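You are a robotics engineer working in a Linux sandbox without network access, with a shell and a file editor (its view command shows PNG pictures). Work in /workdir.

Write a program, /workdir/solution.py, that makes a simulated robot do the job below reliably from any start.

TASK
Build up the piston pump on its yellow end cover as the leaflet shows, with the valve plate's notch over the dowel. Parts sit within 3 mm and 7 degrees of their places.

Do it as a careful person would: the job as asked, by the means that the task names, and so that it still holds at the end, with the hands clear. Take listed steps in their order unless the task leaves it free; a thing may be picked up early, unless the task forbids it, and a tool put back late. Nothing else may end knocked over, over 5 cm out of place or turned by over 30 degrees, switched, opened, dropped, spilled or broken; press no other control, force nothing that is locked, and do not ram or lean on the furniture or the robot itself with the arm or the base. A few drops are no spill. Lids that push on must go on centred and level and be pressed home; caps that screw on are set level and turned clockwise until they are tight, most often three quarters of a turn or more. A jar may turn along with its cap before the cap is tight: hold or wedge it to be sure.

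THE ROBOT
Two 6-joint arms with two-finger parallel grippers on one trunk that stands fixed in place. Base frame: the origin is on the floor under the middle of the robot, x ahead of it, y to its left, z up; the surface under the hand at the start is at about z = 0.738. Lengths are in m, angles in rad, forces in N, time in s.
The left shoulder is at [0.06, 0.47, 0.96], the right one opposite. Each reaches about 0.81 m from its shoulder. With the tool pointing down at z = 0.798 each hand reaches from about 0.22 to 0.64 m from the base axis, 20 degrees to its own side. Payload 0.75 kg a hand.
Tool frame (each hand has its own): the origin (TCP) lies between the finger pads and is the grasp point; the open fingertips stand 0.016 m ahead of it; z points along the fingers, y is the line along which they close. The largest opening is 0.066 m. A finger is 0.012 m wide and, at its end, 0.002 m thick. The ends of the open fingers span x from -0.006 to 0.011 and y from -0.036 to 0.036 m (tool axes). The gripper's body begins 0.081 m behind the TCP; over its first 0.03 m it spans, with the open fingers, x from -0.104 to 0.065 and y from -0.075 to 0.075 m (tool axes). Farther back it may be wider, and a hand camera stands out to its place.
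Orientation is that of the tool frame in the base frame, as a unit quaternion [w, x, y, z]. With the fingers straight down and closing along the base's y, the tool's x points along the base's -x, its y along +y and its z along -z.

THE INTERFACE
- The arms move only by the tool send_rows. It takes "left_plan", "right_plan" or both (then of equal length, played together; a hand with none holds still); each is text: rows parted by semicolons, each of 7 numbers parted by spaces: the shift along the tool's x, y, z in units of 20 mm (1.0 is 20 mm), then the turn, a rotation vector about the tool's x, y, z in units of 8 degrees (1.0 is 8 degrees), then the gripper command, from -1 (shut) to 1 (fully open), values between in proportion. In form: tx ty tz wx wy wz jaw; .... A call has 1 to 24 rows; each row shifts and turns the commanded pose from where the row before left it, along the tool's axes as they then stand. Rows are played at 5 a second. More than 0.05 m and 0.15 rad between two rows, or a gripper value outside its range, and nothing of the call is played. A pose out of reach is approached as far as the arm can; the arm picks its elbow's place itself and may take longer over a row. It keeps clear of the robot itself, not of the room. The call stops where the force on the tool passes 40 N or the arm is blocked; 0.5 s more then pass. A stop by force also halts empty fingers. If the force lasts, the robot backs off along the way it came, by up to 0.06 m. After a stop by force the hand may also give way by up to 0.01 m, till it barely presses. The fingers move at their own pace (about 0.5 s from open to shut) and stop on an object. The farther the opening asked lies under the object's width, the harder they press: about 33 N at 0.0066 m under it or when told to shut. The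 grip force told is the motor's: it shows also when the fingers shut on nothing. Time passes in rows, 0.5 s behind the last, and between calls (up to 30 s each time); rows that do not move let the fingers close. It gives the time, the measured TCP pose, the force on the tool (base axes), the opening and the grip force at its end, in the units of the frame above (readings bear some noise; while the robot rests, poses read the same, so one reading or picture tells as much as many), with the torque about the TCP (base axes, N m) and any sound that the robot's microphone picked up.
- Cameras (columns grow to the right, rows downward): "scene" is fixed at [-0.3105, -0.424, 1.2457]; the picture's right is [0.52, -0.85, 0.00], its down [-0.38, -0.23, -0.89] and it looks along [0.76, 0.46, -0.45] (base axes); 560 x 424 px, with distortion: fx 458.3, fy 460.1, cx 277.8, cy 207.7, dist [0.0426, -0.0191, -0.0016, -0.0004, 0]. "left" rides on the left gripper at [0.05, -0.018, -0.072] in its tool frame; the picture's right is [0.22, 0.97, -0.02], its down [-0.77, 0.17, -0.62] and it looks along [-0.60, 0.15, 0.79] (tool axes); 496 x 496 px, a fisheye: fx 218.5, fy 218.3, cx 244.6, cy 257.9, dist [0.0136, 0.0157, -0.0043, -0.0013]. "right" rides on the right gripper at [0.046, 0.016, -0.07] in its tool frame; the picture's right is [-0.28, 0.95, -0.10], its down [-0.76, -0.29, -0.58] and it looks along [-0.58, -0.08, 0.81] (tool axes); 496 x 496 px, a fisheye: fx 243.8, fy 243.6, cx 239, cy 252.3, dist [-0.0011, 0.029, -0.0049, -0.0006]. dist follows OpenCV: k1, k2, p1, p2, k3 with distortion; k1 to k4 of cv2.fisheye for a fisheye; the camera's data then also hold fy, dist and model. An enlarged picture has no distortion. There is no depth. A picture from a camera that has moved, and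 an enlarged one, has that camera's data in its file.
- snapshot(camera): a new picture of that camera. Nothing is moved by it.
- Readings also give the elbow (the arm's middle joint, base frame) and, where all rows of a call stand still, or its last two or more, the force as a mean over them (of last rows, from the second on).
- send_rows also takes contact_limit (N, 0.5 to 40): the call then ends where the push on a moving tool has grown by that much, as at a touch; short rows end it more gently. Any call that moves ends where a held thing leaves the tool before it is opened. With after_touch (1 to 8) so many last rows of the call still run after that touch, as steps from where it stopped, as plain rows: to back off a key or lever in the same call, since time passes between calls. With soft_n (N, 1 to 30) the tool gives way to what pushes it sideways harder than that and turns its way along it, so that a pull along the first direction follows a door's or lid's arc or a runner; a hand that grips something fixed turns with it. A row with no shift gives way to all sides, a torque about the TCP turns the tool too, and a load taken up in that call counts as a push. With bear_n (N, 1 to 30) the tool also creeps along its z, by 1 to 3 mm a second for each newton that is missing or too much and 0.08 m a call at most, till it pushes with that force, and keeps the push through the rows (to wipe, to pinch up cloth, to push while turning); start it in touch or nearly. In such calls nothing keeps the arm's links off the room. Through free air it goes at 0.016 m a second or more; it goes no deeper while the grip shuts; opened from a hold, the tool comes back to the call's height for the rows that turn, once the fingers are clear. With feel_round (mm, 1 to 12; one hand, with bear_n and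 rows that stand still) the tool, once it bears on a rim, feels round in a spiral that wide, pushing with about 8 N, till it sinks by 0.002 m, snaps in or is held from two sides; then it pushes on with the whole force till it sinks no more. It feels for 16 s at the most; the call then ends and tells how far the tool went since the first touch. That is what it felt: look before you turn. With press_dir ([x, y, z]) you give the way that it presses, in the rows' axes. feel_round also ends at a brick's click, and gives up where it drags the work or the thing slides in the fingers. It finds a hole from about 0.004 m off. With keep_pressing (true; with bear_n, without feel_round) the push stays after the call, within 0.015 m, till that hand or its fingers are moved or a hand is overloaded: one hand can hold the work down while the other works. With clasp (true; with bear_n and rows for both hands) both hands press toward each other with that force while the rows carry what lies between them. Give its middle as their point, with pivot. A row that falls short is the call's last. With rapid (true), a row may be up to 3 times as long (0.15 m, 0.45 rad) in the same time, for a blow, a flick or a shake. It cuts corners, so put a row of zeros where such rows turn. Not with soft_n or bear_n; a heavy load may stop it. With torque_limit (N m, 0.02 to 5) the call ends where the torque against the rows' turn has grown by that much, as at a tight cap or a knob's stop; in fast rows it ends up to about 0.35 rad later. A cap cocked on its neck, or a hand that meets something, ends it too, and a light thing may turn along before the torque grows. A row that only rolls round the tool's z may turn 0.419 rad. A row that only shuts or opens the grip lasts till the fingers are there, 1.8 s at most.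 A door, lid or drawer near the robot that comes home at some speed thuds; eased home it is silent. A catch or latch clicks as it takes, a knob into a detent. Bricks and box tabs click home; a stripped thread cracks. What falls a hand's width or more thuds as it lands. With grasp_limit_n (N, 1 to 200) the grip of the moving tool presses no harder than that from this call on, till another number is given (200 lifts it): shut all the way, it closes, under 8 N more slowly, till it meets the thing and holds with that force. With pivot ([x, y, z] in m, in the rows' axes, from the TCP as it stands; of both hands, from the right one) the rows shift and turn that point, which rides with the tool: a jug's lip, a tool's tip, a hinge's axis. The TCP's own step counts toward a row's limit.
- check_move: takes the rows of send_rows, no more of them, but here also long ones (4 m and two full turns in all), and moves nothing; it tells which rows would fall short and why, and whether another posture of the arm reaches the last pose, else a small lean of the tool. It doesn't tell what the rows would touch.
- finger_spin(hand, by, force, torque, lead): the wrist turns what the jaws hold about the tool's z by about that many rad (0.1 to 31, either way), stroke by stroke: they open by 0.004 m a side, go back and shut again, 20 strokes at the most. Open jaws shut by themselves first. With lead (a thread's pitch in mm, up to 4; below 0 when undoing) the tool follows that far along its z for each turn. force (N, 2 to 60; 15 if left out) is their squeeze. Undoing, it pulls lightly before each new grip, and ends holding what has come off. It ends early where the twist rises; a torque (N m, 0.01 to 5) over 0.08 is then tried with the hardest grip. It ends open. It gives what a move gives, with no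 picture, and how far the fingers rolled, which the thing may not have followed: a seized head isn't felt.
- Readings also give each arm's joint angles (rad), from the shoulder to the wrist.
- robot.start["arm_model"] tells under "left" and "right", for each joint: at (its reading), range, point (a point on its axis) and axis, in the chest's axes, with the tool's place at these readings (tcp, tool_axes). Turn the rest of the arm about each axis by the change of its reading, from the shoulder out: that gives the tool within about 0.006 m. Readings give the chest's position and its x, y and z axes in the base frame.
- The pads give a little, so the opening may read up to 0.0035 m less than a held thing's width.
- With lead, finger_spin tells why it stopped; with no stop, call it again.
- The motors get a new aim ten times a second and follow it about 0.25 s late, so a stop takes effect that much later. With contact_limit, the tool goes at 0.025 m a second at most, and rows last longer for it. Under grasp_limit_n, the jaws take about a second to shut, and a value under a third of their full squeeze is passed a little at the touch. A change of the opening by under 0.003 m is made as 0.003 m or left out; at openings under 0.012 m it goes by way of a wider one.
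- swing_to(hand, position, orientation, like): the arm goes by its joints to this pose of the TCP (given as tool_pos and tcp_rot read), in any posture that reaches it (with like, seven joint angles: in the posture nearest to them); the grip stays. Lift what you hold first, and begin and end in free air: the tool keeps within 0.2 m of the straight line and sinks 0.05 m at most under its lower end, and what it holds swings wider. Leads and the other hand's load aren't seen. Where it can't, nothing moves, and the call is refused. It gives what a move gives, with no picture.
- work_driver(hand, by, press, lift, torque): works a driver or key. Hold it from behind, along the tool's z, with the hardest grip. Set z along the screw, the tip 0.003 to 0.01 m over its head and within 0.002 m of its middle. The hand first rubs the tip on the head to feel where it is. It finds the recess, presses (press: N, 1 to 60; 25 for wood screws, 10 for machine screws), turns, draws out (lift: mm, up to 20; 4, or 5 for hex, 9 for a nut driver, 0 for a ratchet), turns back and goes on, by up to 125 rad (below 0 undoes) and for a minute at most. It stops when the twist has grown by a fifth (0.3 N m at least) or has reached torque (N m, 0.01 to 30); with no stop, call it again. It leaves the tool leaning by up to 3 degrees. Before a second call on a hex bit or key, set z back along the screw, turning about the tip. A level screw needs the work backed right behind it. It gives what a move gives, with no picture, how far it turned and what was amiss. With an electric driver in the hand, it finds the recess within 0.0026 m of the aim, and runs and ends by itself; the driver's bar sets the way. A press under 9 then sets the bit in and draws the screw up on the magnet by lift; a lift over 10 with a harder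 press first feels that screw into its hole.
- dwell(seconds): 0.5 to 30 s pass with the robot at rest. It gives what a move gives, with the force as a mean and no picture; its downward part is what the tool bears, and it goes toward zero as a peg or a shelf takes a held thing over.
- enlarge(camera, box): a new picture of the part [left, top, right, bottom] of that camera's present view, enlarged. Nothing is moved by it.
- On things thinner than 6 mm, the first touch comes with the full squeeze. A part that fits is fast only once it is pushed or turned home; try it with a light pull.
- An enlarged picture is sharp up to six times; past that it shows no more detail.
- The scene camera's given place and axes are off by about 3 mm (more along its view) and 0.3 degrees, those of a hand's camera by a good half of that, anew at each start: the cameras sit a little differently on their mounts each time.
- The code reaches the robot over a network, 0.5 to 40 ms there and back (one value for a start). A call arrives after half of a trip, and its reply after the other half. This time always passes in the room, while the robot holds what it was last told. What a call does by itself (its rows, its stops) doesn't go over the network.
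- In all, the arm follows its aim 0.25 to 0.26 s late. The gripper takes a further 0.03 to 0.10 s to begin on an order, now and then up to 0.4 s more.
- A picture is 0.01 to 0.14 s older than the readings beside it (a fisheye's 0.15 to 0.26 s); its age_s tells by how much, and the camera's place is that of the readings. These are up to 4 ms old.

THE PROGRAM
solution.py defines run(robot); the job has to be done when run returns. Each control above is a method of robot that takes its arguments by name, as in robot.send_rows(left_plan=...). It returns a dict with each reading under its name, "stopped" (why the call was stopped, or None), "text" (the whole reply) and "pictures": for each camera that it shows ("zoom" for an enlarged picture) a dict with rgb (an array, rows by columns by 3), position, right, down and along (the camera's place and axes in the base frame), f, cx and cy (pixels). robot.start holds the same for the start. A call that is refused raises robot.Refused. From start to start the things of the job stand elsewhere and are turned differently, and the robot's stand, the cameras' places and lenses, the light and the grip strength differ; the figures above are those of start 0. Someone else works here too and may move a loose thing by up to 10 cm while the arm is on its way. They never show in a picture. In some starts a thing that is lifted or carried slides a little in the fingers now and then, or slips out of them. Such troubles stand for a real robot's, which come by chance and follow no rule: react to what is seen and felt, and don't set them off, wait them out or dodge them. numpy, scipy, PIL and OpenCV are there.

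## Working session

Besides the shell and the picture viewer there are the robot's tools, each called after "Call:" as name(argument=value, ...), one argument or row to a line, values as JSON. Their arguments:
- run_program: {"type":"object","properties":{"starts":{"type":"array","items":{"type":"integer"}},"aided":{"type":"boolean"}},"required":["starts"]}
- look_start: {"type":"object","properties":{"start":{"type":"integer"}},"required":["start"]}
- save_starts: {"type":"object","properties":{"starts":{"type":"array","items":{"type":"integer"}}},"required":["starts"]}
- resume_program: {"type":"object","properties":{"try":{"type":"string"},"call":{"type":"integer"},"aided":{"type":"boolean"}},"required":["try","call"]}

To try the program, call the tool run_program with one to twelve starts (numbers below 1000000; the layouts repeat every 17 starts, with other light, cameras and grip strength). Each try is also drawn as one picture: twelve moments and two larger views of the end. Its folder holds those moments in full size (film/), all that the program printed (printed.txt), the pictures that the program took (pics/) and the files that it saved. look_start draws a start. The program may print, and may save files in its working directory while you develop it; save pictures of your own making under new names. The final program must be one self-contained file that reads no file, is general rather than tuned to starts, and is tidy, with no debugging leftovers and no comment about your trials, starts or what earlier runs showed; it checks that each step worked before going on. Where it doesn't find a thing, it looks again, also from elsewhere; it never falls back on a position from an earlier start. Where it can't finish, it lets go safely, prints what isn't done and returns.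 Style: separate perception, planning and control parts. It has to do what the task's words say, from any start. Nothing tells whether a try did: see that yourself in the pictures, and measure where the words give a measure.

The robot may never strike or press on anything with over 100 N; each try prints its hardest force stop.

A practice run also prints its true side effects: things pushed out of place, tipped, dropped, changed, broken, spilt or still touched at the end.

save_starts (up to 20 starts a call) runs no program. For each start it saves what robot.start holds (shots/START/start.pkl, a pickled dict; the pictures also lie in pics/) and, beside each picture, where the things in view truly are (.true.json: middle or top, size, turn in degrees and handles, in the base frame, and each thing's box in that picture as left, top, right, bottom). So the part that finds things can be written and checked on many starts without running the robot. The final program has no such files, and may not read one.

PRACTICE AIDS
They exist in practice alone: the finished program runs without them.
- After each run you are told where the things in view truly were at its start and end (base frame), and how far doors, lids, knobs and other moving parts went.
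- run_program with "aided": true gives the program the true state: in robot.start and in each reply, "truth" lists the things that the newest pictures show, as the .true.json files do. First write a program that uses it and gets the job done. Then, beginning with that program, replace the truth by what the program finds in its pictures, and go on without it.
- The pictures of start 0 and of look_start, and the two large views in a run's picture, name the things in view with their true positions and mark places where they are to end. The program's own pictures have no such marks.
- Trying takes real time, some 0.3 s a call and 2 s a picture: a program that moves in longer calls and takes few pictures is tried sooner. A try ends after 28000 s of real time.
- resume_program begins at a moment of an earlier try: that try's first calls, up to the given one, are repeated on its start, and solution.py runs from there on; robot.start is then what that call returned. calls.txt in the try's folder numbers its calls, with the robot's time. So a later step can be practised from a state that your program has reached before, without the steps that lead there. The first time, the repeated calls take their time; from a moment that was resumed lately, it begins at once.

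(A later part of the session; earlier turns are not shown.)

Call:
run_program(
  starts=[3,1,2,5],
)

```text
start 3: the program ran to its end; ended at 413 s after 397 calls; force stops 0; side effects: none; picture: runs/013_start3/film.png
truly, at the start (base frame, m): valve plate middle [0.409, 0.213, 0.767], turned 133.0 degrees; cylinder barrel middle [0.534, 0.191, 0.776], turned 143.0 degrees; barrel spring middle [0.335, 0.102, 0.751], turned -169.0 degrees; ball guide middle [0.558, 0.344, 0.762], turned -39.0 degrees; retainer plate middle [0.422, 0.299, 0.766], turned 62.0 degrees; drive shaft middle [0.445, -0.307, 0.814], turned -83.0 degrees; thrust plate middle [0.437, 0.386, 0.768], turned -44.0 degrees; pump piston middle [0.321, -0.093, 0.773], turned 8.0 degrees; pump piston middle [0.411, -0.215, 0.777], turned -136.0 degrees; pump piston middle [0.332, -0.216, 0.773], turned 153.0 degrees; pump piston middle [0.531, -0.364, 0.773], turned -16.0 degrees; pump piston middle [0.552, -0.014, 0.773], turned -3.0 degrees; pump piston middle [0.573, -0.14, 0.773], turned -121.0 degrees; pump piston middle [0.55, -0.233, 0.773], turned 113.0 degrees; pump end cover middle [0.449, 0.012, 0.764], turned -74.0 degrees; parts board middle [0.47, 0.292, 0.756], turned -99.0 degrees
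truly, at the end (base frame, m): valve plate middle [0.449, 0.012, 0.781], turned -75.0 degrees; cylinder barrel middle [0.45, 0.011, 0.807], turned 124.0 degrees; barrel spring middle [0.45, 0.011, 0.835], turned 178.0 degrees; ball guide middle [0.558, 0.344, 0.762], turned -39.0 degrees; retainer plate middle [0.422, 0.299, 0.766], turned 62.0 degrees; drive shaft middle [0.449, 0.011, 0.82], turned -54.0 degrees; thrust plate middle [0.437, 0.386, 0.768], turned -44.0 degrees; pump piston middle [0.321, -0.093, 0.773], turned 8.0 degrees; pump piston middle [0.41, -0.216, 0.777], turned -136.0 degrees; pump piston middle [0.332, -0.216, 0.773], turned 153.0 degrees; pump piston middle [0.531, -0.364, 0.773], turned -16.0 degrees; pump piston middle [0.552, -0.014, 0.773], turned -3.0 degrees; pump piston middle [0.573, -0.14, 0.773], turned -121.0 degrees; pump piston middle [0.55, -0.233, 0.773], turned 113.0 degrees; pump end cover middle [0.449, 0.012, 0.764], turned -74.0 degrees; parts board middle [0.47, 0.292, 0.756], turned -99.0 degrees
Failed('no way to fit the ball guide')
()
    ~~~~~~~~~~~~^^
  File "solution.py", line 1712, in assemble
    self.fit(kind)
    ~~~~~~~~^^^^^^
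  File "solution.py", line 1759, in f
    r=old(*a,**k)
  File "solution.py", line 1689, in fit
    raise Failed(f"no way to fit the {kind.name}")
<run_path>.Failed: no way to fit the ball guide

start 1: the program ran to its end; ended at 587 s after 304 calls; force stops 0; side effects: none; picture: runs/013_start1/film.png
truly, at the start (base frame, m): valve plate middle [0.353, 0.166, 0.769], turned -117.0 degrees; cylinder barrel middle [0.399, 0.404, 0.769], turned -154.0 degrees; barrel spring middle [0.319, -0.126, 0.753], turned 77.0 degrees; ball guide middle [0.537, 0.054, 0.755], turned -9.0 degrees; retainer plate middle [0.359, 0.078, 0.767], turned 94.0 degrees; drive shaft middle [0.488, -0.4, 0.816], turned 135.0 degrees; thrust plate middle [0.346, 0.254, 0.77], turned 71.0 degrees; pump piston middle [0.361, -0.173, 0.774], turned 40.0 degrees; pump piston middle [0.352, -0.249, 0.774], turned -156.0 degrees; pump piston middle [0.323, -0.227, 0.774], turned -110.0 degrees; pump piston middle [0.331, -0.489, 0.774], turned 5.0 degrees; pump piston middle [0.556, -0.164, 0.774], turned 115.0 degrees; pump piston middle [0.502, -0.221, 0.774], turned -159.0 degrees; pump piston middle [0.561, -0.34, 0.774], turned 98.0 degrees; pump end cover middle [0.453, -0.089, 0.766], turned -130.0 degrees; parts board middle [0.4, 0.169, 0.757], turned -86.0 degrees
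truly, at the end (base frame, m): valve plate middle [0.353, 0.166, 0.769], turned -117.0 degrees; cylinder barrel middle [0.399, 0.404, 0.769], turned -154.0 degrees; barrel spring middle [0.319, -0.126, 0.753], turned 77.0 degrees; ball guide middle [0.537, 0.054, 0.755], turned -9.0 degrees; drive shaft middle [0.488, -0.4, 0.816], turned 135.0 degrees; thrust plate middle [0.346, 0.254, 0.77], turned 71.0 degrees; pump piston middle [0.361, -0.173, 0.774], turned 40.0 degrees; pump piston middle [0.352, -0.249, 0.774], turned -156.0 degrees; pump piston middle [0.323, -0.227, 0.774], turned -110.0 degrees; pump piston middle [0.331, -0.489, 0.774], turned 5.0 degrees; pump piston middle [0.556, -0.164, 0.774], turned 115.0 degrees; pump piston middle [0.502, -0.221, 0.774], turned -159.0 degrees; pump piston middle [0.561, -0.34, 0.774], turned 98.0 degrees; piston block middle [0.464, -0.337, 0.762], turned -91.0 degrees; pump end cover middle [0.453, -0.089, 0.766], turned -130.0 degrees; leaflet middle [0.713, -0.161, 0.88], turned -78.0 degrees
Failed('the valve plate is not in the fingers')
Failed('no way to fit the valve plate')
)
    ~~~~~~~~~~~~^^
  File "solution.py", line 1712, in assemble
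    self.fit(kind)
    ~~~~~~~~^^^^^^
  File "solution.py", line 1759, in f
    r=old(*a,**k)
  File "solution.py", line 1689, in fit
    raise Failed(f"no way to fit the {kind.name}")
<run_path>.Failed: no way to fit the valve plate

start 2: the program ran to its end; ended at 607 s after 557 calls; force stops 0; side effects: none; picture: runs/013_start2/film.png
truly, at the start (base frame, m): valve plate middle [0.36, 0.288, 0.764], turned 90.0 degrees; cylinder barrel middle [0.432, 0.316, 0.773], turned -5.0 degrees; barrel spring middle [0.604, 0.11, 0.748], turned 55.0 degrees; ball guide middle [0.366, -0.057, 0.75], turned 84.0 degrees; retainer plate middle [0.379, 0.113, 0.763], turned -82.0 degrees; drive shaft middle [0.505, -0.367, 0.811], turned -65.0 degrees; thrust plate middle [0.369, 0.201, 0.765], turned -172.0 degrees; pump piston middle [0.543, -0.187, 0.77], turned 102.0 degrees; pump piston middle [0.355, -0.375, 0.77], turned -61.0 degrees; pump piston middle [0.376, -0.282, 0.77], turned 104.0 degrees; pump piston middle [0.412, -0.46, 0.77], turned -44.0 degrees; pump piston middle [0.588, -0.105, 0.77], turned 4.0 degrees; pump piston middle [0.486, -0.183, 0.77], turned -44.0 degrees; pump piston middle [0.563, -0.237, 0.77], turned 58.0 degrees; pump end cover middle [0.491, -0.069, 0.761], turned -140.0 degrees; parts board middle [0.417, 0.206, 0.753], turned -84.0 degrees
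truly, at the end (base frame, m): valve plate middle [0.491, -0.069, 0.778], turned -140.0 degrees; cylinder barrel middle [0.492, -0.068, 0.804], turned -55.0 degrees; barrel spring middle [0.492, -0.068, 0.832], turned 27.0 degrees; ball guide middle [0.492, -0.068, 0.846], turned 74.0 degrees; retainer plate middle [0.379, 0.113, 0.763], turned -84.0 degrees; drive shaft middle [0.492, -0.068, 0.817], turned -36.0 degrees; thrust plate middle [0.369, 0.201, 0.765], turned -171.0 degrees; pump piston middle [0.543, -0.187, 0.77], turned 102.0 degrees; pump piston middle [0.355, -0.375, 0.77], turned -61.0 degrees; pump piston middle [0.376, -0.282, 0.77], turned 104.0 degrees; pump piston middle [0.412, -0.46, 0.77], turned -44.0 degrees; pump piston middle [0.588, -0.105, 0.77], turned 4.0 degrees; pump piston middle [0.486, -0.183, 0.77], turned -44.0 degrees; pump piston middle [0.563, -0.237, 0.77], turned 58.0 degrees; pump end cover middle [0.491, -0.068, 0.761], turned -140.0 degrees; piston block middle [0.476, -0.306, 0.757], turned -90.0 degrees
Failed('the ball guide is not on its seat')
old(*a,**k)
  File "solution.py", line 1696, in fit
    self.verify(arm, thing, plan.place_heading)
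    ~~~~~~~~~~~^^^^^^^^^^^^^^^^^^^^^^^^^^^^^^^^
  File "solution.py", line 1676, in verify
    raise Failed(f"the {kind.name} is not on its seat")
<run_path>.Failed: the ball guide is not on its seat

start 5: the program ran to its end; ended at 406 s after 369 calls; force stops 0; side effects: none; picture: runs/013_start5/film.png
truly, at the start (base frame, m): valve plate middle [0.325, 0.175, 0.757], turned -170.0 degrees; cylinder barrel middle [0.34, -0.086, 0.757], turned -158.0 degrees; barrel spring middle [0.569, 0.177, 0.741], turned -95.0 degrees; ball guide middle [0.386, 0.387, 0.752], turned -169.0 degrees; retainer plate middle [0.319, 0.264, 0.756], turned 117.0 degrees; drive shaft middle [0.534, -0.327, 0.804], turned -52.0 degrees; thrust plate middle [0.315, 0.351, 0.758], turned -155.0 degrees; pump piston middle [0.401, -0.271, 0.763], turned 53.0 degrees; pump piston middle [0.326, -0.292, 0.763], turned 10.0 degrees; pump piston middle [0.357, -0.329, 0.763], turned 136.0 degrees; pump piston middle [0.414, -0.376, 0.763], turned -3.0 degrees; pump piston middle [0.403, -0.148, 0.763], turned 180.0 degrees; pump piston middle [0.53, -0.243, 0.767], turned -157.0 degrees; pump piston middle [0.68, -0.278, 0.763], turned 122.0 degrees; parts board middle [0.368, 0.266, 0.746], turned -87.0 degrees; pump end cover middle [0.483, -0.006, 0.754], turned -80.0 degrees
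truly, at the end (base frame, m): valve plate middle [0.483, -0.005, 0.771], turned -81.0 degrees; cylinder barrel middle [0.483, -0.005, 0.797], turned -144.0 degrees; barrel spring middle [0.482, -0.004, 0.825], turned -106.0 degrees; ball guide middle [0.386, 0.386, 0.752], turned -169.0 degrees; retainer plate middle [0.319, 0.263, 0.756], turned 117.0 degrees; drive shaft middle [0.482, -0.005, 0.81], turned -16.0 degrees; thrust plate middle [0.315, 0.351, 0.758], turned -155.0 degrees; pump piston middle [0.401, -0.271, 0.763], turned 53.0 degrees; pump piston middle [0.326, -0.292, 0.763], turned 10.0 degrees; pump piston middle [0.357, -0.329, 0.763], turned 136.0 degrees; pump piston middle [0.414, -0.376, 0.763], turned -3.0 degrees; pump piston middle [0.53, -0.244, 0.767], turned -158.0 degrees; pump piston middle [0.68, -0.278, 0.763], turned 122.0 degrees; pump end cover middle [0.483, -0.006, 0.754], turned -80.0 degrees; piston block middle [0.506, -0.266, 0.75], turned -88.0 degrees; leaflet middle [0.729, 0.028, 0.868], turned -81.0 degrees
Failed('no way to fit the ball guide')
()
    ~~~~~~~~~~~~^^
  File "solution.py", line 1712, in assemble
    self.fit(kind)
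    ~~~~~~~~^^^^^^
  File "solution.py", line 1759, in f
    r=old(*a,**k)
  File "solution.py", line 1689, in fit
    raise Failed(f"no way to fit the {kind.name}")
<run_path>.Failed: no way to fit the ball guide
```

```bash
cd /workdir && wc -l src/* dev/* tools/* && ls runs | tail -12 && cat tools/build.sh
```

```text
  226 src/10_geometry.py
  104 src/20_parts.py
  297 src/30_views.py
  115 src/35_calibration.py
   66 src/38_chart.py
  130 src/40_bench.py
  200 src/50_planning.py
   55 src/55_pump.py
  266 src/60_control.py
   43 src/65_mover.py
  223 src/70_job.py
    8 src/90_run.py
   29 dev/aided.py
   70 dev/hooks.py
   13 dev/x1.py
    3 tools/build.sh
   23 tools/fits.py
   14 tools/lib.py
   15 tools/mont.py
    9 tools/refit.py
   15 tools/steps.py
    3 tools/sub.py
   13 tools/truth.py
 1940 total
010_start10
010_start3
011_start10
011_start3
012_start0
012_start10
012_start3
012_start8
013_start1
013_start2
013_start3
013_start5
#!/bin/bash
# build.sh [dev files...]  -> solution.py
cd /workdir; cat src/[0-9]*.py > solution.py; for f in "$@"; do cat dev/$f.py >> solution.py; done; python3 -c "import ast;ast.parse(open('solution.py').read())" && wc -l solution.py
```

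```bash
cd /workdir && cat src/00* src/10_geometry.py src/20_parts.py 2>/dev/null
```

```text
"""Build up the rotating group of an axial piston pump on its end cover.

The parts go on in the leaflet's order: valve plate, drive shaft, cylinder barrel, spring, ball
guide, retainer plate, seven pistons, thrust plate.

Geometry     rigid motions, the arms' kinematics and the shapes of the hand and the parts.
Perception   finds parts by fitting their edges in the hand cameras' pictures, and learns from
             the same fits how far the hands truly lie from their readings.
Planning     chooses hands, grips and paths that are within reach and clear of everything.
Control      drives the soft arms along those paths and closes the loop on their readings.
Job          looks, picks, fits and checks, one part after the other.
"""
import itertools
from dataclasses import dataclass

import cv2
import numpy as np

# ------------------------------------------------------------------------------------------------
# Geometry
# ------------------------------------------------------------------------------------------------

MM = 1e-3
DEG = np.pi / 180
TURN = 2 * np.pi
UP = np.array([0.0, 0.0, 1.0])
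SIDE = {"left": -1, "right": 1}
OTHER = {"left": "right", "right": "left"}
norm = np.linalg.norm


def rot_x(angle):
    c, s = np.cos(angle), np.sin(angle)
    return np.array([[1, 0, 0], [0, c, -s], [0, s, c]])


def rot_y(angle):
    c, s = np.cos(angle), np.sin(angle)
    return np.array([[c, 0, s], [0, 1, 0], [-s, 0, c]])


def rot_z(angle):
    c, s = np.cos(angle), np.sin(angle)
    return np.array([[c, -s, 0], [s, c, 0], [0, 0, 1]])


def wrap(angle, period=TURN):
    return (angle + period / 2) % period - period / 2


def skew(v):
    return np.array([[0, -v[2], v[1]], [v[2], 0, -v[0]], [-v[1], v[0], 0]])


def make_pose(rotation, position=(0, 0, 0)):
    pose = np.eye(4)
    pose[:3, :3] = rotation
    pose[:3, 3] = position
    return pose


def upright(position, yaw=0.0):
    return make_pose(rot_z(yaw), position)


def shifted(pose, shift):
    return make_pose(pose[:3, :3], pose[:3, 3] + shift)


def inverse(pose):
    return make_pose(pose[:3, :3].T, -pose[:3, 3] @ pose[:3, :3])


def apply(pose, points):
    return np.asarray(points) @ pose[:3, :3].T + pose[:3, 3]


def to_pose(motion):
    """The pose given by a shift and a rotation vector."""
    return make_pose(cv2.Rodrigues(np.array(motion[3:], float))[0], motion[:3])


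def to_motion(pose):
    """The shift and the rotation vector of a pose."""
    r = pose[:3, :3]
    axis = np.array([r[2, 1] - r[1, 2], r[0, 2] - r[2, 0], r[1, 0] - r[0, 1]]) / 2
    sine = norm(axis) + 1e-15
    return np.concatenate([pose[:3, 3], axis * np.arctan2(sine, (np.trace(r) - 1) / 2) / sine])


def adjoint(pose):
    """Carries small motions from the pose's own axes into the outer frame."""
    matrix = np.zeros((6, 6))
    matrix[:3, :3] = matrix[3:, 3:] = pose[:3, :3]
    matrix[:3, 3:] = skew(pose[:3, 3]) @ pose[:3, :3]
    return matrix


def yaw_of(pose):
    return np.arctan2(pose[1, 0] - pose[0, 1], pose[0, 0] + pose[1, 1])


def tilt_of(pose):
    return np.arctan2(norm(pose[:2, 2]), pose[2, 2])


def level_distance(a, b):
    return norm(a[:2, 3] - b[:2, 3])


def direction(heading):
    return np.array([np.cos(heading), np.sin(heading), 0.0])


def tool_rotation(heading, lean):
    """Fingers down, leaning toward the heading, with the hand's camera on top."""
    return rot_z(heading) @ rot_y(-lean) @ np.diag([1.0, -1.0, -1.0])


def heading_of(tool):
    return np.arctan2(tool[0, 1], -tool[1, 1])


class Chain:
    """Nominal kinematics of one arm."""

    UPPER_ARM = np.hypot(0.3, 0.05955)
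    ELBOW_BEND = np.arctan2(0.05955, 0.3)
    FOREARM = 0.3
    HAND = 0.19974
    ELBOW_MASS, WRIST_MASS, HAND_MASS = 0.85, 0.55, 0.6
    LOWER = np.array([-3.05, -1.8, 0.25, -3.05, -1.83, -3.05])
    UPPER = np.array([3.05, 1.22, 3.1, 3.05, 2.19, 3.05])

    def __init__(self, hand):
        self.side = SIDE[hand]
        self.shoulder = np.array([0.06, -self.side * 0.47, 0.96])

    def _links(self, q):
        base = rot_z(self.side * q[0])
        elbow = self.shoulder + base @ rot_y(q[1] + self.ELBOW_BEND)[:, 2] * self.UPPER_ARM
        forearm = base @ rot_y(q[1] + q[2] - np.pi / 2) @ rot_x(self.side * q[3])
        wrist = elbow + forearm[:, 0] * self.FOREARM
        hand = forearm @ rot_y(q[4] + np.pi / 2) @ rot_z(self.side * q[5])
        return base, elbow, forearm, wrist, make_pose(hand, wrist + hand[:, 2] * self.HAND)

    def _axes(self, base, forearm, tool):
        return np.array([self.side * UP, base[:, 1], base[:, 1],
                         self.side * forearm[:, 0], forearm[:, 1], self.side * tool[:3, 2]])

    def forward(self, q):
        return self._links(q)[-1]

    def screws(self, q):
        """Each joint's motion per radian, as columns in the base frame."""
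        base, elbow, forearm, wrist, tool = self._links(q)
        axes = self._axes(base, forearm, tool)
        points = np.array([self.shoulder, self.shoulder, elbow, wrist, wrist, wrist])
        return np.vstack([np.cross(points, axes).T, axes.T])

    def weight_torques(self, q, load):
        """Joint torques from the weight of the arm and of its load (kg)."""
        base, elbow, forearm, wrist, tool = self._links(q)
        mass = self.WRIST_MASS + self.HAND_MASS + load
        at_wrist = (self.HAND_MASS * (apply(tool, [-0.025, 0, -0.09]) - wrist)
                    + load * (tool[:3, 3] - wrist))
        at_elbow = at_wrist + mass * (wrist - elbow)
        at_shoulder = at_elbow + (mass + self.ELBOW_MASS) * (elbow - self.shoulder)
        moments = np.array([at_shoulder, at_shoulder, at_elbow, at_wrist, at_wrist, at_wrist])
        axes = self._axes(base, forearm, tool)
        return 9.81 * (axes[:, 1] * moments[:, 0] - axes[:, 0] * moments[:, 1])

    def wrist(self, tool):
        """The wrist's bearing, distance and height, seen from the shoulder."""
        x, y, z = tool[:3, 3] - tool[:3, 2] * self.HAND - self.shoulder
        return np.array([np.arctan2(y, x), np.hypot(x, y), z])

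    def bearing(self, position):
        return np.arctan2(position[1] - self.shoulder[1], position[0] - self.shoulder[0])

    def solve(self, tool):
        """Joint angles for a tool pose; out of reach, the arm is stretched toward it."""
        bearing, distance, height = self.wrist(tool)
        a, b = self.UPPER_ARM, self.FOREARM
        span = min(max(np.hypot(distance, height), 0.05), a + b - 1e-6)
        shoulder = np.arctan2(distance, height) - np.arccos((a * a + span**2 - b * b) / (2 * a * span))
        elbow = np.arccos((span**2 - a * a - b * b) / (2 * a * b))
        m = (rot_z(bearing) @ rot_y(shoulder + elbow - np.pi / 2)).T @ tool[:3, :3]
        return np.array([self.side * bearing, shoulder - self.ELBOW_BEND, elbow + self.ELBOW_BEND,
                         self.side * np.arctan2(m[1, 2], -m[2, 2]),
                         np.arctan2(np.hypot(m[1, 2], m[2, 2]), m[0, 2]),
                         self.side * np.arctan2(m[0, 1], -m[0, 0])])


CHAINS = {hand: Chain(hand) for hand in SIDE}

FULL_OPENING = 0.066
FINGER_END = 0.016


def finger_section(back, opening, side):
    """Corners, in the tool frame, of a finger's cross-section that far back from its end."""
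    low, high = -0.8 * MM - 0.38 * back, 9.2 * MM + 0.22 * back
    inner, outer = opening / 2 + 0.08 * back, opening / 2 + 1.6 * MM + 0.38 * back
    return np.array([[x, side * y, FINGER_END - back]
                     for x, y in ((low, inner), (high, inner), (high, outer), (low, outer))])


@dataclass
class Solid:
    """A prism hanging down from its pose: a rectangle of the half sizes, grown by the radius."""

    pose: np.ndarray
    height: float
    radius: float = 0.0
    half: tuple = (0.0, 0.0)

    def distances(self, points):
        local = (points - self.pose[:3, 3]) @ self.pose[:3, :3]
        x, y = abs(local[:, 0]) - self.half[0], abs(local[:, 1]) - self.half[1]
        aside = corner_distance(x, y) - self.radius
        return corner_distance(aside, abs(local[:, 2] + self.height / 2) - self.height / 2)


def corner_distance(a, b):
    return np.hypot(np.maximum(a, 0), np.maximum(b, 0)) + np.minimum(np.maximum(a, b), 0)


def arc(radius, z=0.0, centre=(0.0, 0.0), start=0.0, end=TURN, polarity=0, wall=0.0, bevel=0.0):
    """Edge samples on a level arc given in mm: position, tangent, polarity, wall and bevel.

    The polarity is 1 where the inside is known to be the brighter side, -1 for the outside.
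    A wall of that depth under the arc faces outward, or inward if negative; where the camera
    sees it, the outline runs along its foot. A bevel, signed likewise, shows either of its edges.
    """
    count = int(np.clip(5 * radius, 30, 90) * (end - start) / TURN)
    angle = start + (np.arange(count) + 0.5) * (end - start) / count
    c, s, one = np.cos(angle), np.sin(angle), np.ones(count)
    return np.column_stack([(centre[0] + radius * c) * MM, (centre[1] + radius * s) * MM,
                            z * MM * one, -s, c, 0 * one, np.outer(one, [polarity, wall * MM, bevel * MM])])


def cylinder_points(radius, height, rings=2):
    rim = arc(radius / MM)[::2, :3]
    return np.vstack([rim - depth * UP for depth in np.linspace(0, height, rings)])


def line(start, end, count=6):
    """Edge samples on a straight line given in mm."""
    start, along = np.array(start) * MM, np.subtract(end, start) * MM
    return np.array([[*(start + along * (i + 0.5) / count), *(along / norm(along)), 0, 0, 0]
                     for i in range(count)])


BORES = [19.5 * MM * direction(TURN / 4 + i * TURN / 7) for i in range(7)]
DOWEL = np.array([0.0, -25.0, 3.0]) * MM


def bore_edges(radius):
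    return np.vstack([arc(radius, centre=bore / MM, bevel=5.87 - radius) for bore in BORES])


@dataclass(eq=False)
class Kind:
    """A kind of part. Its frame lies in the middle of its top face, with z up."""

    name: str
    radius: float
    height: float
    curves: list              # groups of edge samples, all of which show on the real thing
    supports: tuple           # heights over the table at which its foot stands before it is used
    hole: float = 0.0
    mass: float = 0.0
    symmetry: int = 0         # number of equal turns; 0 for a plain round part
    tint: int = 0             # 1 if it is more red than blue, -1 if more blue than red
    grip_depth: float = 0.0   # how far under the top the fingers end
    seated: float = 0.0       # height of its top over the cover's face in the finished pump

    def __post_init__(self):
        self.edges = np.vstack(self.curves)
        self.relief = (abs(self.edges[:, 7]) - self.edges[:, 2]).max()
        self.groups = np.repeat(np.arange(len(self.curves)), [len(c) for c in self.curves])

    def edges_from(self, eye):
        """The edge samples as they show from a point in the part's frame."""
        edges = self.edges.copy()
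        outward = np.cross(edges[:, 3:6], UP)
        facing = ((eye - edges[:, :3]) * outward).sum(1) * edges[:, 7] > 0
        edges[facing, 2] -= abs(edges[facing, 7])
        return edges


ON_PEDESTAL = (18 * MM,)
ON_TABLE_OR_BOARD = (0.0, 9 * MM)

COVER = Kind("end cover", 70 * MM, 32 * MM,
             [arc(40.9), np.vstack([arc(4.15, centre=c, polarity=-1)
                                    for c in itertools.product((-44, 44), repeat=2)])],
             (0.0,), hole=30 * MM, symmetry=4, tint=1)
VALVE = Kind("valve plate", 29 * MM, 8 * MM,
             [arc(28.5, start=-80 * DEG, end=260 * DEG, bevel=0.4), arc(13.3, bevel=-1.1),
              np.vstack([arc(r, start=a - 48 * DEG, end=a + 48 * DEG)
                         for r in (16.1, 23) for a in (0, np.pi)]),
              np.vstack([line((-3, -28, 0), (-3, -23.5, 0)), line((3, -28, 0), (3, -23.5, 0)),
                         line((-2.5, -23, 0), (2.5, -23, 0))])],
             ON_PEDESTAL, hole=12 * MM, mass=0.1, symmetry=1, grip_depth=6.5 * MM, seated=8 * MM)
SHAFT = Kind("drive shaft", 7.5 * MM, 130 * MM, [arc(5.5), arc(7.5, z=-2)],
             (4 * MM,), mass=0.17, grip_depth=20 * MM, seated=108 * MM)
BARREL = Kind("cylinder barrel", 29 * MM, 44 * MM,
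              [arc(28.45, bevel=0.45), arc(8.9, bevel=-1.05), bore_edges(6.6)],
              ON_TABLE_OR_BOARD, hole=8 * MM, mass=0.5, symmetry=7, grip_depth=20 * MM, seated=52 * MM)
SPRING = Kind("spring", 11 * MM, 12 * MM, [arc(10.9, z=-1.3, wall=9.4), arc(8.4, z=-1.3, wall=-9.4)],
              ON_TABLE_OR_BOARD, hole=8 * MM, mass=0.01, tint=-1, grip_depth=9 * MM, seated=64 * MM)
GUIDE = Kind("ball guide", 12 * MM, 16 * MM, [arc(7.95), arc(8.97), arc(11.95, z=-8, wall=8)],
             ON_TABLE_OR_BOARD, hole=8 * MM, mass=0.02, tint=1, grip_depth=13.5 * MM, seated=80 * MM)
RETAINER = Kind("retainer plate", 29 * MM, 5 * MM,
                [arc(28.5, bevel=0.4), arc(10.3, bevel=-0.45), bore_edges(6.25)],
                ON_PEDESTAL, hole=10 * MM, mass=0.05, symmetry=7, grip_depth=7 * MM, seated=79.2 * MM)
PISTON = Kind("piston", 7.5 * MM, 55 * MM,
              [arc(7.05, bevel=0.4), arc(5.2, polarity=-1), arc(4.37, polarity=1)],
              (0.0, 4 * MM), mass=0.04, tint=1, grip_depth=7 * MM, seated=84.2 * MM)
THRUST = Kind("thrust plate", 29 * MM, 10 * MM, [arc(28.45, bevel=0.45), arc(9.5, bevel=-1.5)],
              ON_PEDESTAL, hole=8 * MM, mass=0.18, grip_depth=9.5 * MM, seated=94.2 * MM)

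ORDER = [VALVE, SHAFT, BARREL, SPRING, GUIDE, RETAINER, *[PISTON] * 7, THRUST]
MOST_DISTINCT_FIRST = [VALVE, RETAINER, BARREL, THRUST, PISTON, SPRING, GUIDE, SHAFT]

BOARD_SIZE = (0.19, 0.27, 0.009)
RACK_SIZE = (0.096, 0.176, 0.03)
LEAFLET_STAND, LEAFLET_HEIGHT, LEAFLET_SLOPE = (0.193, 0.42), 0.297, 63 * DEG
```

```bash
cd /workdir && cat src/30_views.py src/35_calibration.py
```

```text
# ------------------------------------------------------------------------------------------------
# Perception: pictures and edge fitting
# ------------------------------------------------------------------------------------------------

def sample(image, pixels):
    """Bilinear samples of an image at a 2-D array of pixel positions; zero outside."""
    return cv2.remap(image, pixels.astype(np.float32), None, cv2.INTER_LINEAR)


def camera_pose(picture):
    u, _, v = np.linalg.svd(np.array([picture["right"], picture["down"], picture["along"]]).T)
    return make_pose(u @ v, picture["position"])


class Lens:
    """Maps points in a camera's frame to pixels."""

    FIELD = 1.08    # the usable angle from the axis
    WIDEST = 1.7    # the same for an enlarged picture, as a tangent

    def __init__(self, picture):
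        self.focal = np.array([picture["f"], picture.get("fy", picture["f"])])
        self.centre = np.array([picture["cx"], picture["cy"]]) - 0.5
        self.fisheye = picture["dist"] if picture.get("model") == "fisheye" else None
        self.size = picture["rgb"].shape[0]

    def project(self, points):
        points = np.asarray(points)
        if self.fisheye is None:
            scale = 1 / np.maximum(points[..., 2], MM)
        else:
            radius = np.hypot(points[..., 0], points[..., 1]) + 1e-12
            angle = np.minimum(np.arctan2(radius, points[..., 2]), 1.6)
            scale = angle * np.polyval([*self.fisheye[::-1], 1], angle**2) / radius
        return points[..., :2] * scale[..., None] * self.focal + self.centre

    def box_round(self, points):
        """The box to enlarge, so that the undistorted picture shows the points and is still sharp."""
        flat = np.clip(points[:, :2] / np.maximum(points[:, 2:], MM), -self.WIDEST, self.WIDEST)
        half = max(np.ptp(flat, axis=0).max() / 2, self.size / 12 / self.focal[0])
        middle = np.clip((flat.min(0) + flat.max(0)) / 2, half - self.WIDEST, self.WIDEST - half)
        corners = [[*(middle + half * np.array(side)), 1] for side in itertools.product((-1, 1), repeat=2)]
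        inner = np.sort(self.project(corners), axis=0)[1:3]
        return [int(round(value)) for value in np.clip(inner, 0, self.size - 1).ravel()]


@dataclass
class Stance:
    """How an arm stood when it took a picture."""

    hand: str
    joints: np.ndarray
    load: float


class View:
    """A hand camera's picture, with a mask of the pixels where nothing is known to hide a plane."""

    def __init__(self, picture, stance, mount, opening, plane):
        self.rgb = np.asarray(picture["rgb"], np.uint8)
        self.lens = Lens(picture)
        self.stance = stance
        self.plane = plane
        self.clear = np.zeros(self.rgb.shape[:2], np.uint8)
        self.clear[3:-3, 3:-3] = 1
        if self.lens.fisheye is not None:
            rows, columns = np.indices(self.clear.shape)
            radius = np.hypot(columns - self.lens.centre[0], rows - self.lens.centre[1])
            self.clear[radius > Lens.FIELD * self.lens.focal[0]] = 0
        for side in (-1, 1):
            sections = [apply(inverse(mount), finger_section(back, opening, side))
                        for back in np.linspace(-0.001, 0.075, 13)]
            for near, far in zip(sections, sections[1:]):
                self.hide(np.vstack([near, far]), margin=0.008)

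    def hide(self, points, margin=0.003):
        """Masks a convex body, given by points in the camera's frame, with a margin in rad."""
        heights = apply(inverse(self.plane), points)[:, 2:]
        if heights.max() > 1.5 * MM:
            pixels = self.lens.project(points - np.minimum(heights, 0) * self.plane[:3, 2])
            hull = cv2.convexHull(np.clip(pixels, -2e4, 2e4).astype(np.int32))
            cv2.fillConvexPoly(self.clear, hull, 0)
            cv2.polylines(self.clear, [hull], True, 0, int(2 * margin * self.lens.focal[0]) + 1)

    def hide_cylinder(self, top, radius, height):
        self.hide(apply(top, cylinder_points(radius, height)))

    def shows(self, points):
        return sample(self.clear, self.lens.project(points)[None])[0] > 0

    def flatten(self, plane, half, step):
        """The picture and its mask, drawn onto a square of the plane (a pose in the camera's frame)."""
        count = int(round(half / step))
        ticks = np.arange(-count, count + 1) * step
        points = (plane[:3, 3] + ticks[None, :, None] * plane[:3, 0]
                  + ticks[:, None, None] * plane[:3, 1])
        pixels = self.lens.project(points)
        image = self.rgb.astype(np.float32)
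        shrink = step * self.lens.focal[0] / norm(plane[:3, 3])
        if shrink > 1.3:
            image = cv2.GaussianBlur(image, (0, 0), 0.4 * shrink)
        return sample(image, pixels), sample(self.clear, pixels)


def gradients(image, blur):
    smooth = cv2.GaussianBlur(image.astype(np.float32), (0, 0), blur)
    return cv2.Scharr(smooth, -1, 1, 0) / 32, cv2.Scharr(smooth, -1, 0, 1) / 32


def edge_field(image, clear):
    """Each pixel's edge direction as a doubled angle, of length one where the edge is distinct."""
    gx, gy = gradients(image, 0.6)
    add = np.ones((1, 3), np.float32)
    xx, yy, xy = (cv2.transform(product, add) for product in (gx * gx, gy * gy, gx * gy))
    weight = clear / (xx + yy + 40)
    return cv2.merge([(xx - yy) * weight, 2 * xy * weight])


def edge_template(kind, yaw, eye, step):
    """The edge field that a part would leave on the plane of its top, seen from the eye."""
    turned = kind.edges_from(eye @ rot_z(yaw))[:, :3] @ rot_z(yaw).T
    flat = eye[:2] + (turned[:, :2] - eye[:2]) * (eye[2] / (eye[2] - turned[:, 2:]))
    angle = 2 * (np.arctan2(kind.edges[:, 4], kind.edges[:, 3]) + yaw) + np.pi
    reach = int(kind.radius / step) + 3
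    cells = np.clip(np.round(flat / step).astype(int) + reach, 0, 2 * reach)
    template = np.zeros((2 * reach + 1, 2 * reach + 1, 2), np.float32)
    np.add.at(template, (cells[:, 1], cells[:, 0]), np.column_stack([np.cos(angle), np.sin(angle)]))
    return cv2.GaussianBlur(template, (0, 0), 0.6) / len(angle)


def match_scores(field, kind, yaws, eye, step):
    """For each cell of an edge field, how well the part fits there and at which of the yaws."""
    templates = [edge_template(kind, yaw, eye, step) for yaw in yaws]
    reach = len(templates[0]) // 2
    padded = cv2.copyMakeBorder(field, reach, reach, reach, reach, cv2.BORDER_CONSTANT)
    scores = np.array([cv2.matchTemplate(padded, t, cv2.TM_CCORR) for t in templates])
    return scores.max(0), np.asarray(yaws)[scores.argmax(0)]


def peaks(scores, count, spacing):
    """The best cells (row, column) of a score map, no two nearer than the spacing."""
    scores = scores.copy()
    for _ in range(count):
        row, column = np.unravel_index(scores.argmax(), scores.shape)
        yield row, column
        cv2.circle(scores, (int(column), int(row)), int(spacing), -1, -1)


def all_yaws(kind, spacing):
    if not kind.symmetry:
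        return [0.0]
    period = TURN / kind.symmetry
    return wrap(np.linspace(0, period, int(np.ceil(period / spacing)), endpoint=False), period)


def search(view, kind, guess, reach, yaws):
    """The likeliest pose of a part in the plane of the guess, within that reach of it."""
    step = kind.radius / 28
    field = edge_field(*view.flatten(guess, kind.radius + reach, step))
    scores, best_yaw = match_scores(field, kind, yaws, inverse(guess)[:3, 3], step)
    offsets = (np.dstack(np.indices(scores.shape)[::-1]) - len(scores) // 2) * step
    scores[norm(offsets, axis=2) > reach] = -1
    cell = np.unravel_index(scores.argmax(), scores.shape)
    return guess @ upright([*offsets[cell], 0], best_yaw[cell])


def candidates(view, kind, plane, half, count):
    """Scores and poses of the places in a square of a plane that look most like a part's top."""
    step = max(kind.radius / 24, norm(plane[:3, 3]) / 300)
    image, clear = view.flatten(plane, half + kind.radius, step)
    scores, yaws = match_scores(edge_field(image, clear), kind, all_yaws(kind, (20 if kind is VALVE else 7) * DEG),
                                inverse(plane)[:3, 3], step)
    face = cylinder_points((kind.radius + kind.hole) / 2, 0, 1)[:, :2] / step
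    darkest = 0 if kind.hole else 0.6 * np.median(view.rgb[view.clear > 0])
    for row, column in peaks(scores, count, kind.radius / step):
        red, _, blue = np.median(sample(image, (face + [column, row])[None])[0], axis=0)
        offset = (np.array([column, row]) - len(scores) // 2) * step
        if kind.tint * (red - blue) >= 0 and max(red, blue) >= darkest and norm(offset) < half:
            yield scores[row, column], plane @ upright([*offset, 0], yaws[row, column])


@dataclass
class Fit:
    """A part's pose in a camera's frame.

    The edges' misfit after a small motion in the part's own axes is weights @ motion + misfit.
    """

    pose: np.ndarray
    weights: np.ndarray
    misfit: np.ndarray
    quality: float
    stance: Stance

    def residual(self, pose):
        return self.weights @ to_motion(inverse(self.pose) @ pose) + self.misfit

    def blend(self, guess, spread):
        """The pose that agrees best with the edges and with a guess of that spread."""
        rows = np.vstack([self.weights, np.diag(1 / np.asarray(spread))])
        wanted = np.concatenate([-self.residual(guess), np.zeros(6)])
        return guess @ to_pose(np.linalg.lstsq(rows, wanted, rcond=None)[0])


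def spread_of(level, height, tilt, yaw):
    return np.array([level, level, height, tilt, tilt, yaw])


def project_edges(lens, edges, pose):
    """Pixels and normals of edge samples, and their shift along these per motion of the part."""
    points, tangents = apply(pose, edges[:, :3]), edges[:, 3:6] @ pose[:3, :3].T
    flat = points[:, :2] / points[:, 2:]
    along = (tangents[:, :2] - flat * tangents[:, 2:]) * lens.focal
    normals = along[:, ::-1] * [1, -1] / norm(along, axis=1, keepdims=True)
    scaled = normals * lens.focal
    slope = (np.column_stack([scaled, -(scaled * flat).sum(1)]) / points[:, 2:]) @ pose[:3, :3]
    return lens.project(points), normals, np.hstack([slope, np.cross(edges[:, :3], slope)])


def find_edges(slopes, pixels, normals, polarity, reach):
    """For each sample, the distance to the best edge along its normal, and whether there is one."""
    steps = np.arange(-np.ceil(reach.max()) - 1, np.ceil(reach.max()) + 1.1, 0.5)
    probes = pixels[:, None] + steps[None, :, None] * normals[:, None]
    gx, gy = (sample(slope, probes) for slope in slopes)
    across = gx * normals[:, None, :1] + gy * normals[:, None, 1:]
    strength = norm(across, axis=2)
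    usable = ((strength**2 > 0.8 * (gx**2 + gy**2).sum(2)) & (strength > 2.5)
              & (across.sum(2) * polarity[:, None] >= 0) & (abs(steps) <= reach))
    crest = (strength >= np.roll(strength, 1, 1)) & (strength > np.roll(strength, -1, 1))
    score = usable * crest * np.sqrt(strength) * np.exp(-0.7 * (steps / reach)**2)
    best, rows = np.clip(score.argmax(1), 2, len(steps) - 3), np.arange(len(pixels))
    before, at, after = (strength[rows, best + i] for i in (-2, 0, 2))
    fine = np.clip(0.5 * (before - after) / np.minimum(before - 2 * at + after, -1e-3), -0.7, 0.7)
    return steps[best] + fine, score.max(1) > 0


def fit_edges(view, kind, guess, spread):
    """Refines a part's pose in an enlarged picture; None if too little of it shows."""
    slopes = gradients(view.rgb, 0.8)
    pixel = norm(guess[:3, 3]) / view.lens.focal[0]
    tolerance = max(1.0, 0.16 * MM / pixel)
    widest = max((0.3 * MM + kind.radius / 18) / pixel, 2 * tolerance)
    pose = guess
    for reach in np.geomspace(widest, 2 * tolerance, 7):
        edges = kind.edges_from(inverse(pose)[:3, 3])
        shown = view.shows(apply(pose, edges[:, :3]))
        if shown.mean() < 0.25:
            return None
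        edges = edges[shown]
        pixels, normals, jacobian = project_edges(view.lens, edges, pose)
        bevel = np.cross(edges[:, 3:6], UP) * edges[:, 8:] - abs(edges[:, 8:]) * UP
        half = (jacobian[:, :3] * bevel).sum(1) / 2
        across, found = find_edges(slopes, pixels + half[:, None] * normals, normals, edges[:, 6],
                                   reach + abs(half[:, None]))
        motion, drift = np.zeros(6), to_motion(inverse(guess) @ pose)
        for _ in range(4):
            offset = across - abs(half) * np.sign(across - jacobian @ motion)
            weight = found / (1 + (4 * (offset - jacobian @ motion) / reach)**2) / tolerance**2
            information = (jacobian.T * weight) @ jacobian
            motion = np.linalg.solve(information + np.diag(spread**-2.0),
                                     jacobian.T @ (weight * offset) - drift / spread**2)
        pose = pose @ to_pose(motion)
    rest = offset - jacobian @ motion
    good = found & (abs(rest) < tolerance)
    shares = [good[kind.groups[shown] == group].mean() for group in range(len(kind.curves))
              if (kind.groups[shown] == group).sum() >= 6]
    values, axes = np.linalg.eigh(information + 1e-6 * np.eye(6))
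    weights = (axes * np.sqrt(values)).T
    misfit = -np.linalg.solve(weights.T, jacobian.T @ (weight * rest))
    # An edge seen a little too wide or narrow all round reads as a change of distance.
    blur = weights[:, :3] @ inverse(pose)[:3, 3] * (0.03 * MM + 0.15 * pixel) / kind.radius
    soften = np.linalg.inv(np.linalg.cholesky(np.eye(6) + np.outer(blur, blur)))
    quality = (good.mean() + min(shares, default=0)) / 2 * min(1.0, 0.6 + shown.mean())
    return Fit(pose, soften @ weights, soften @ misfit, quality, view.stance)


def locate(view, kind, guess, reach, yaws, lifts=(0.0,), tilt=0.5 * DEG):
    """The best fit of a part near a guess, tried at each of the lifts above it, or None."""
    spread = spread_of(3 * MM, 5 * MM, tilt, 0.1)
    fits = [fit_edges(view, kind, search(view, kind, guess @ upright(lift * UP), reach, yaws), spread)
            for lift in lifts]
    return max(filter(None, fits), key=lambda fit: fit.quality, default=None)


def dowel_scores(view, cover):
    """How sharply something stands out at each of the four places where the dowel may be."""
    scores = np.full(4, np.nan)
    for quarter in range(4):
        plane = cover @ upright(rot_z(quarter * TURN / 4) @ DOWEL)
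        image, clear = view.flatten(plane, 5 * MM, 0.4 * MM)
        if clear.all():
            grey = np.log(image.mean(2) + 30)
            detail = cv2.GaussianBlur(grey, (0, 0), 0.8) - cv2.GaussianBlur(grey, (0, 0), 2.0)
            scores[quarter] = abs(detail[6:-6, 6:-6]).mean()
    return scores


# ------------------------------------------------------------------------------------------------
# Perception: where the hands truly are
# ------------------------------------------------------------------------------------------------

@dataclass(eq=False)
class Landmark:
    """An upright part for as long as it stands in one place."""

    state: np.ndarray   # x, y, z, yaw
    level: float = None   # height of its top over the table, where that is known

    @property
    def pose(self):
        return upright(self.state[:3], self.state[3])


class Calibration:
    """Adjusts the arms' errors, the table's height and the landmarks to all sightings at once."""

    OFFSET, YIELD, MOUNT, BASE = (slice(6 * i, 6 * i + 6) for i in range(4))
    ARM_SPREAD = np.concatenate([np.array([1.2, 0.7, 0.7, 2.5, 2.5, 2.5]) * DEG,
                                 np.array([0.01, 0.1, 0.15, 0.6, 0.6, 0.6]) * DEG,
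                                 [0.9 * MM] * 3, [0.2 * DEG] * 3, [3 * MM] * 3, [0.3 * DEG] * 3])
    CAMERA_NOISE = np.array([0.5 * MM] * 3 + [0.14 * DEG] * 3)
    USUAL_TABLE = 0.738
    ARMS = {"left": slice(0, 24), "right": slice(24, 48)}
    TABLE = 48

    def __init__(self, mounts):
        self.nominal_mounts = mounts
        self.errors = {hand: np.zeros(24) for hand in SIDE}
        self.table = self.USUAL_TABLE
        self.landmarks = []
        self.sightings = []

    def base(self, hand):
        shoulder = upright(CHAINS[hand].shoulder)
        return shoulder @ to_pose(self.errors[hand][self.BASE]) @ inverse(shoulder)

    def mount(self, hand):
        return self.nominal_mounts[hand] @ to_pose(self.errors[hand][self.MOUNT])

    def _joint_errors(self, hand, joints, load):
        errors = self.errors[hand]
        return errors[self.OFFSET] + errors[self.YIELD] * CHAINS[hand].weight_torques(joints, load)

    def tool(self, stance):
        """The tool's true pose."""
        joints = stance.joints + self._joint_errors(stance.hand, stance.joints, stance.load)
        return self.base(stance.hand) @ CHAINS[stance.hand].forward(joints)

    def camera(self, stance):
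        return self.tool(stance) @ self.mount(stance.hand)

    def joints(self, hand, tool, load=0.0):
        """The joint readings at which the tool truly has that pose."""
        joints = CHAINS[hand].solve(inverse(self.base(hand)) @ tool)
        return joints - self._joint_errors(hand, joints, load)

    def add(self, fit, landmark):
        if landmark not in self.landmarks:
            self.landmarks.append(landmark)
        noise = fit.weights @ adjoint(inverse(fit.pose)) * self.CAMERA_NOISE
        soften = np.linalg.inv(np.linalg.cholesky(np.eye(6) + noise @ noise.T))
        self.sightings.append((fit, soften, landmark))
        for _ in range(8):
            if self._improve() < 1e-3:
                break

    def _camera_jacobian(self, stance, camera):
        chain = CHAINS[stance.hand]
        screws = chain.screws(stance.joints + self.errors[stance.hand][self.OFFSET])
        return np.hstack([screws, screws * chain.weight_torques(stance.joints, stance.load),
                          adjoint(camera), adjoint(upright(chain.shoulder))])

    def _improve(self):
        """One robust Gauss-Newton step; returns its size."""
        places = {mark: self.TABLE + 1 + 4 * i + np.arange(4) for i, mark in enumerate(self.landmarks)}
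        spread = np.concatenate([self.ARM_SPREAD, self.ARM_SPREAD, [0.012],
                                 *[[0.05, 0.05, 0.02, 0.1]] * len(places)])
        normal = np.diag(spread**-2.0)
        gradient = normal @ np.concatenate([self.errors["left"], self.errors["right"],
                                            [self.table - self.USUAL_TABLE], np.zeros(4 * len(places))])

        def include(columns, jacobian, residual):
            weight = 1 / (1 + residual @ residual / 12)
            normal[np.ix_(columns, columns)] += weight * jacobian.T @ jacobian
            gradient[columns] += weight * jacobian.T @ residual

        for mark, columns in places.items():
            if mark.level is not None:
                gap = mark.state[2:3] - self.table - mark.level
                include([self.TABLE, columns[2]], np.array([[-1, 1]]) / (0.4 * MM), gap / (0.4 * MM))
        cameras = {}
        for fit, soften, mark in self.sightings:
            key = fit.stance.joints.tobytes()
            if key not in cameras:
                camera = self.camera(fit.stance)
                cameras[key] = inverse(camera), self._camera_jacobian(fit.stance, camera)
            to_camera, camera_jacobian = cameras[key]
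            pose = mark.pose
            own = np.zeros((6, 4))
            own[:3, :3], own[5, 3] = pose[:3, :3].T, 1
            jacobian = np.hstack([-adjoint(inverse(pose)) @ camera_jacobian, own])
            include(np.r_[self.ARMS[fit.stance.hand], places[mark]], soften @ fit.weights @ jacobian,
                    soften @ fit.residual(to_camera @ pose))
        step = -np.linalg.solve(normal, gradient)
        for hand, columns in self.ARMS.items():
            self.errors[hand] += step[columns]
        self.table += step[self.TABLE]
        for mark, columns in places.items():
            mark.state += step[columns]
        return abs(step[:self.TABLE]).max()
```

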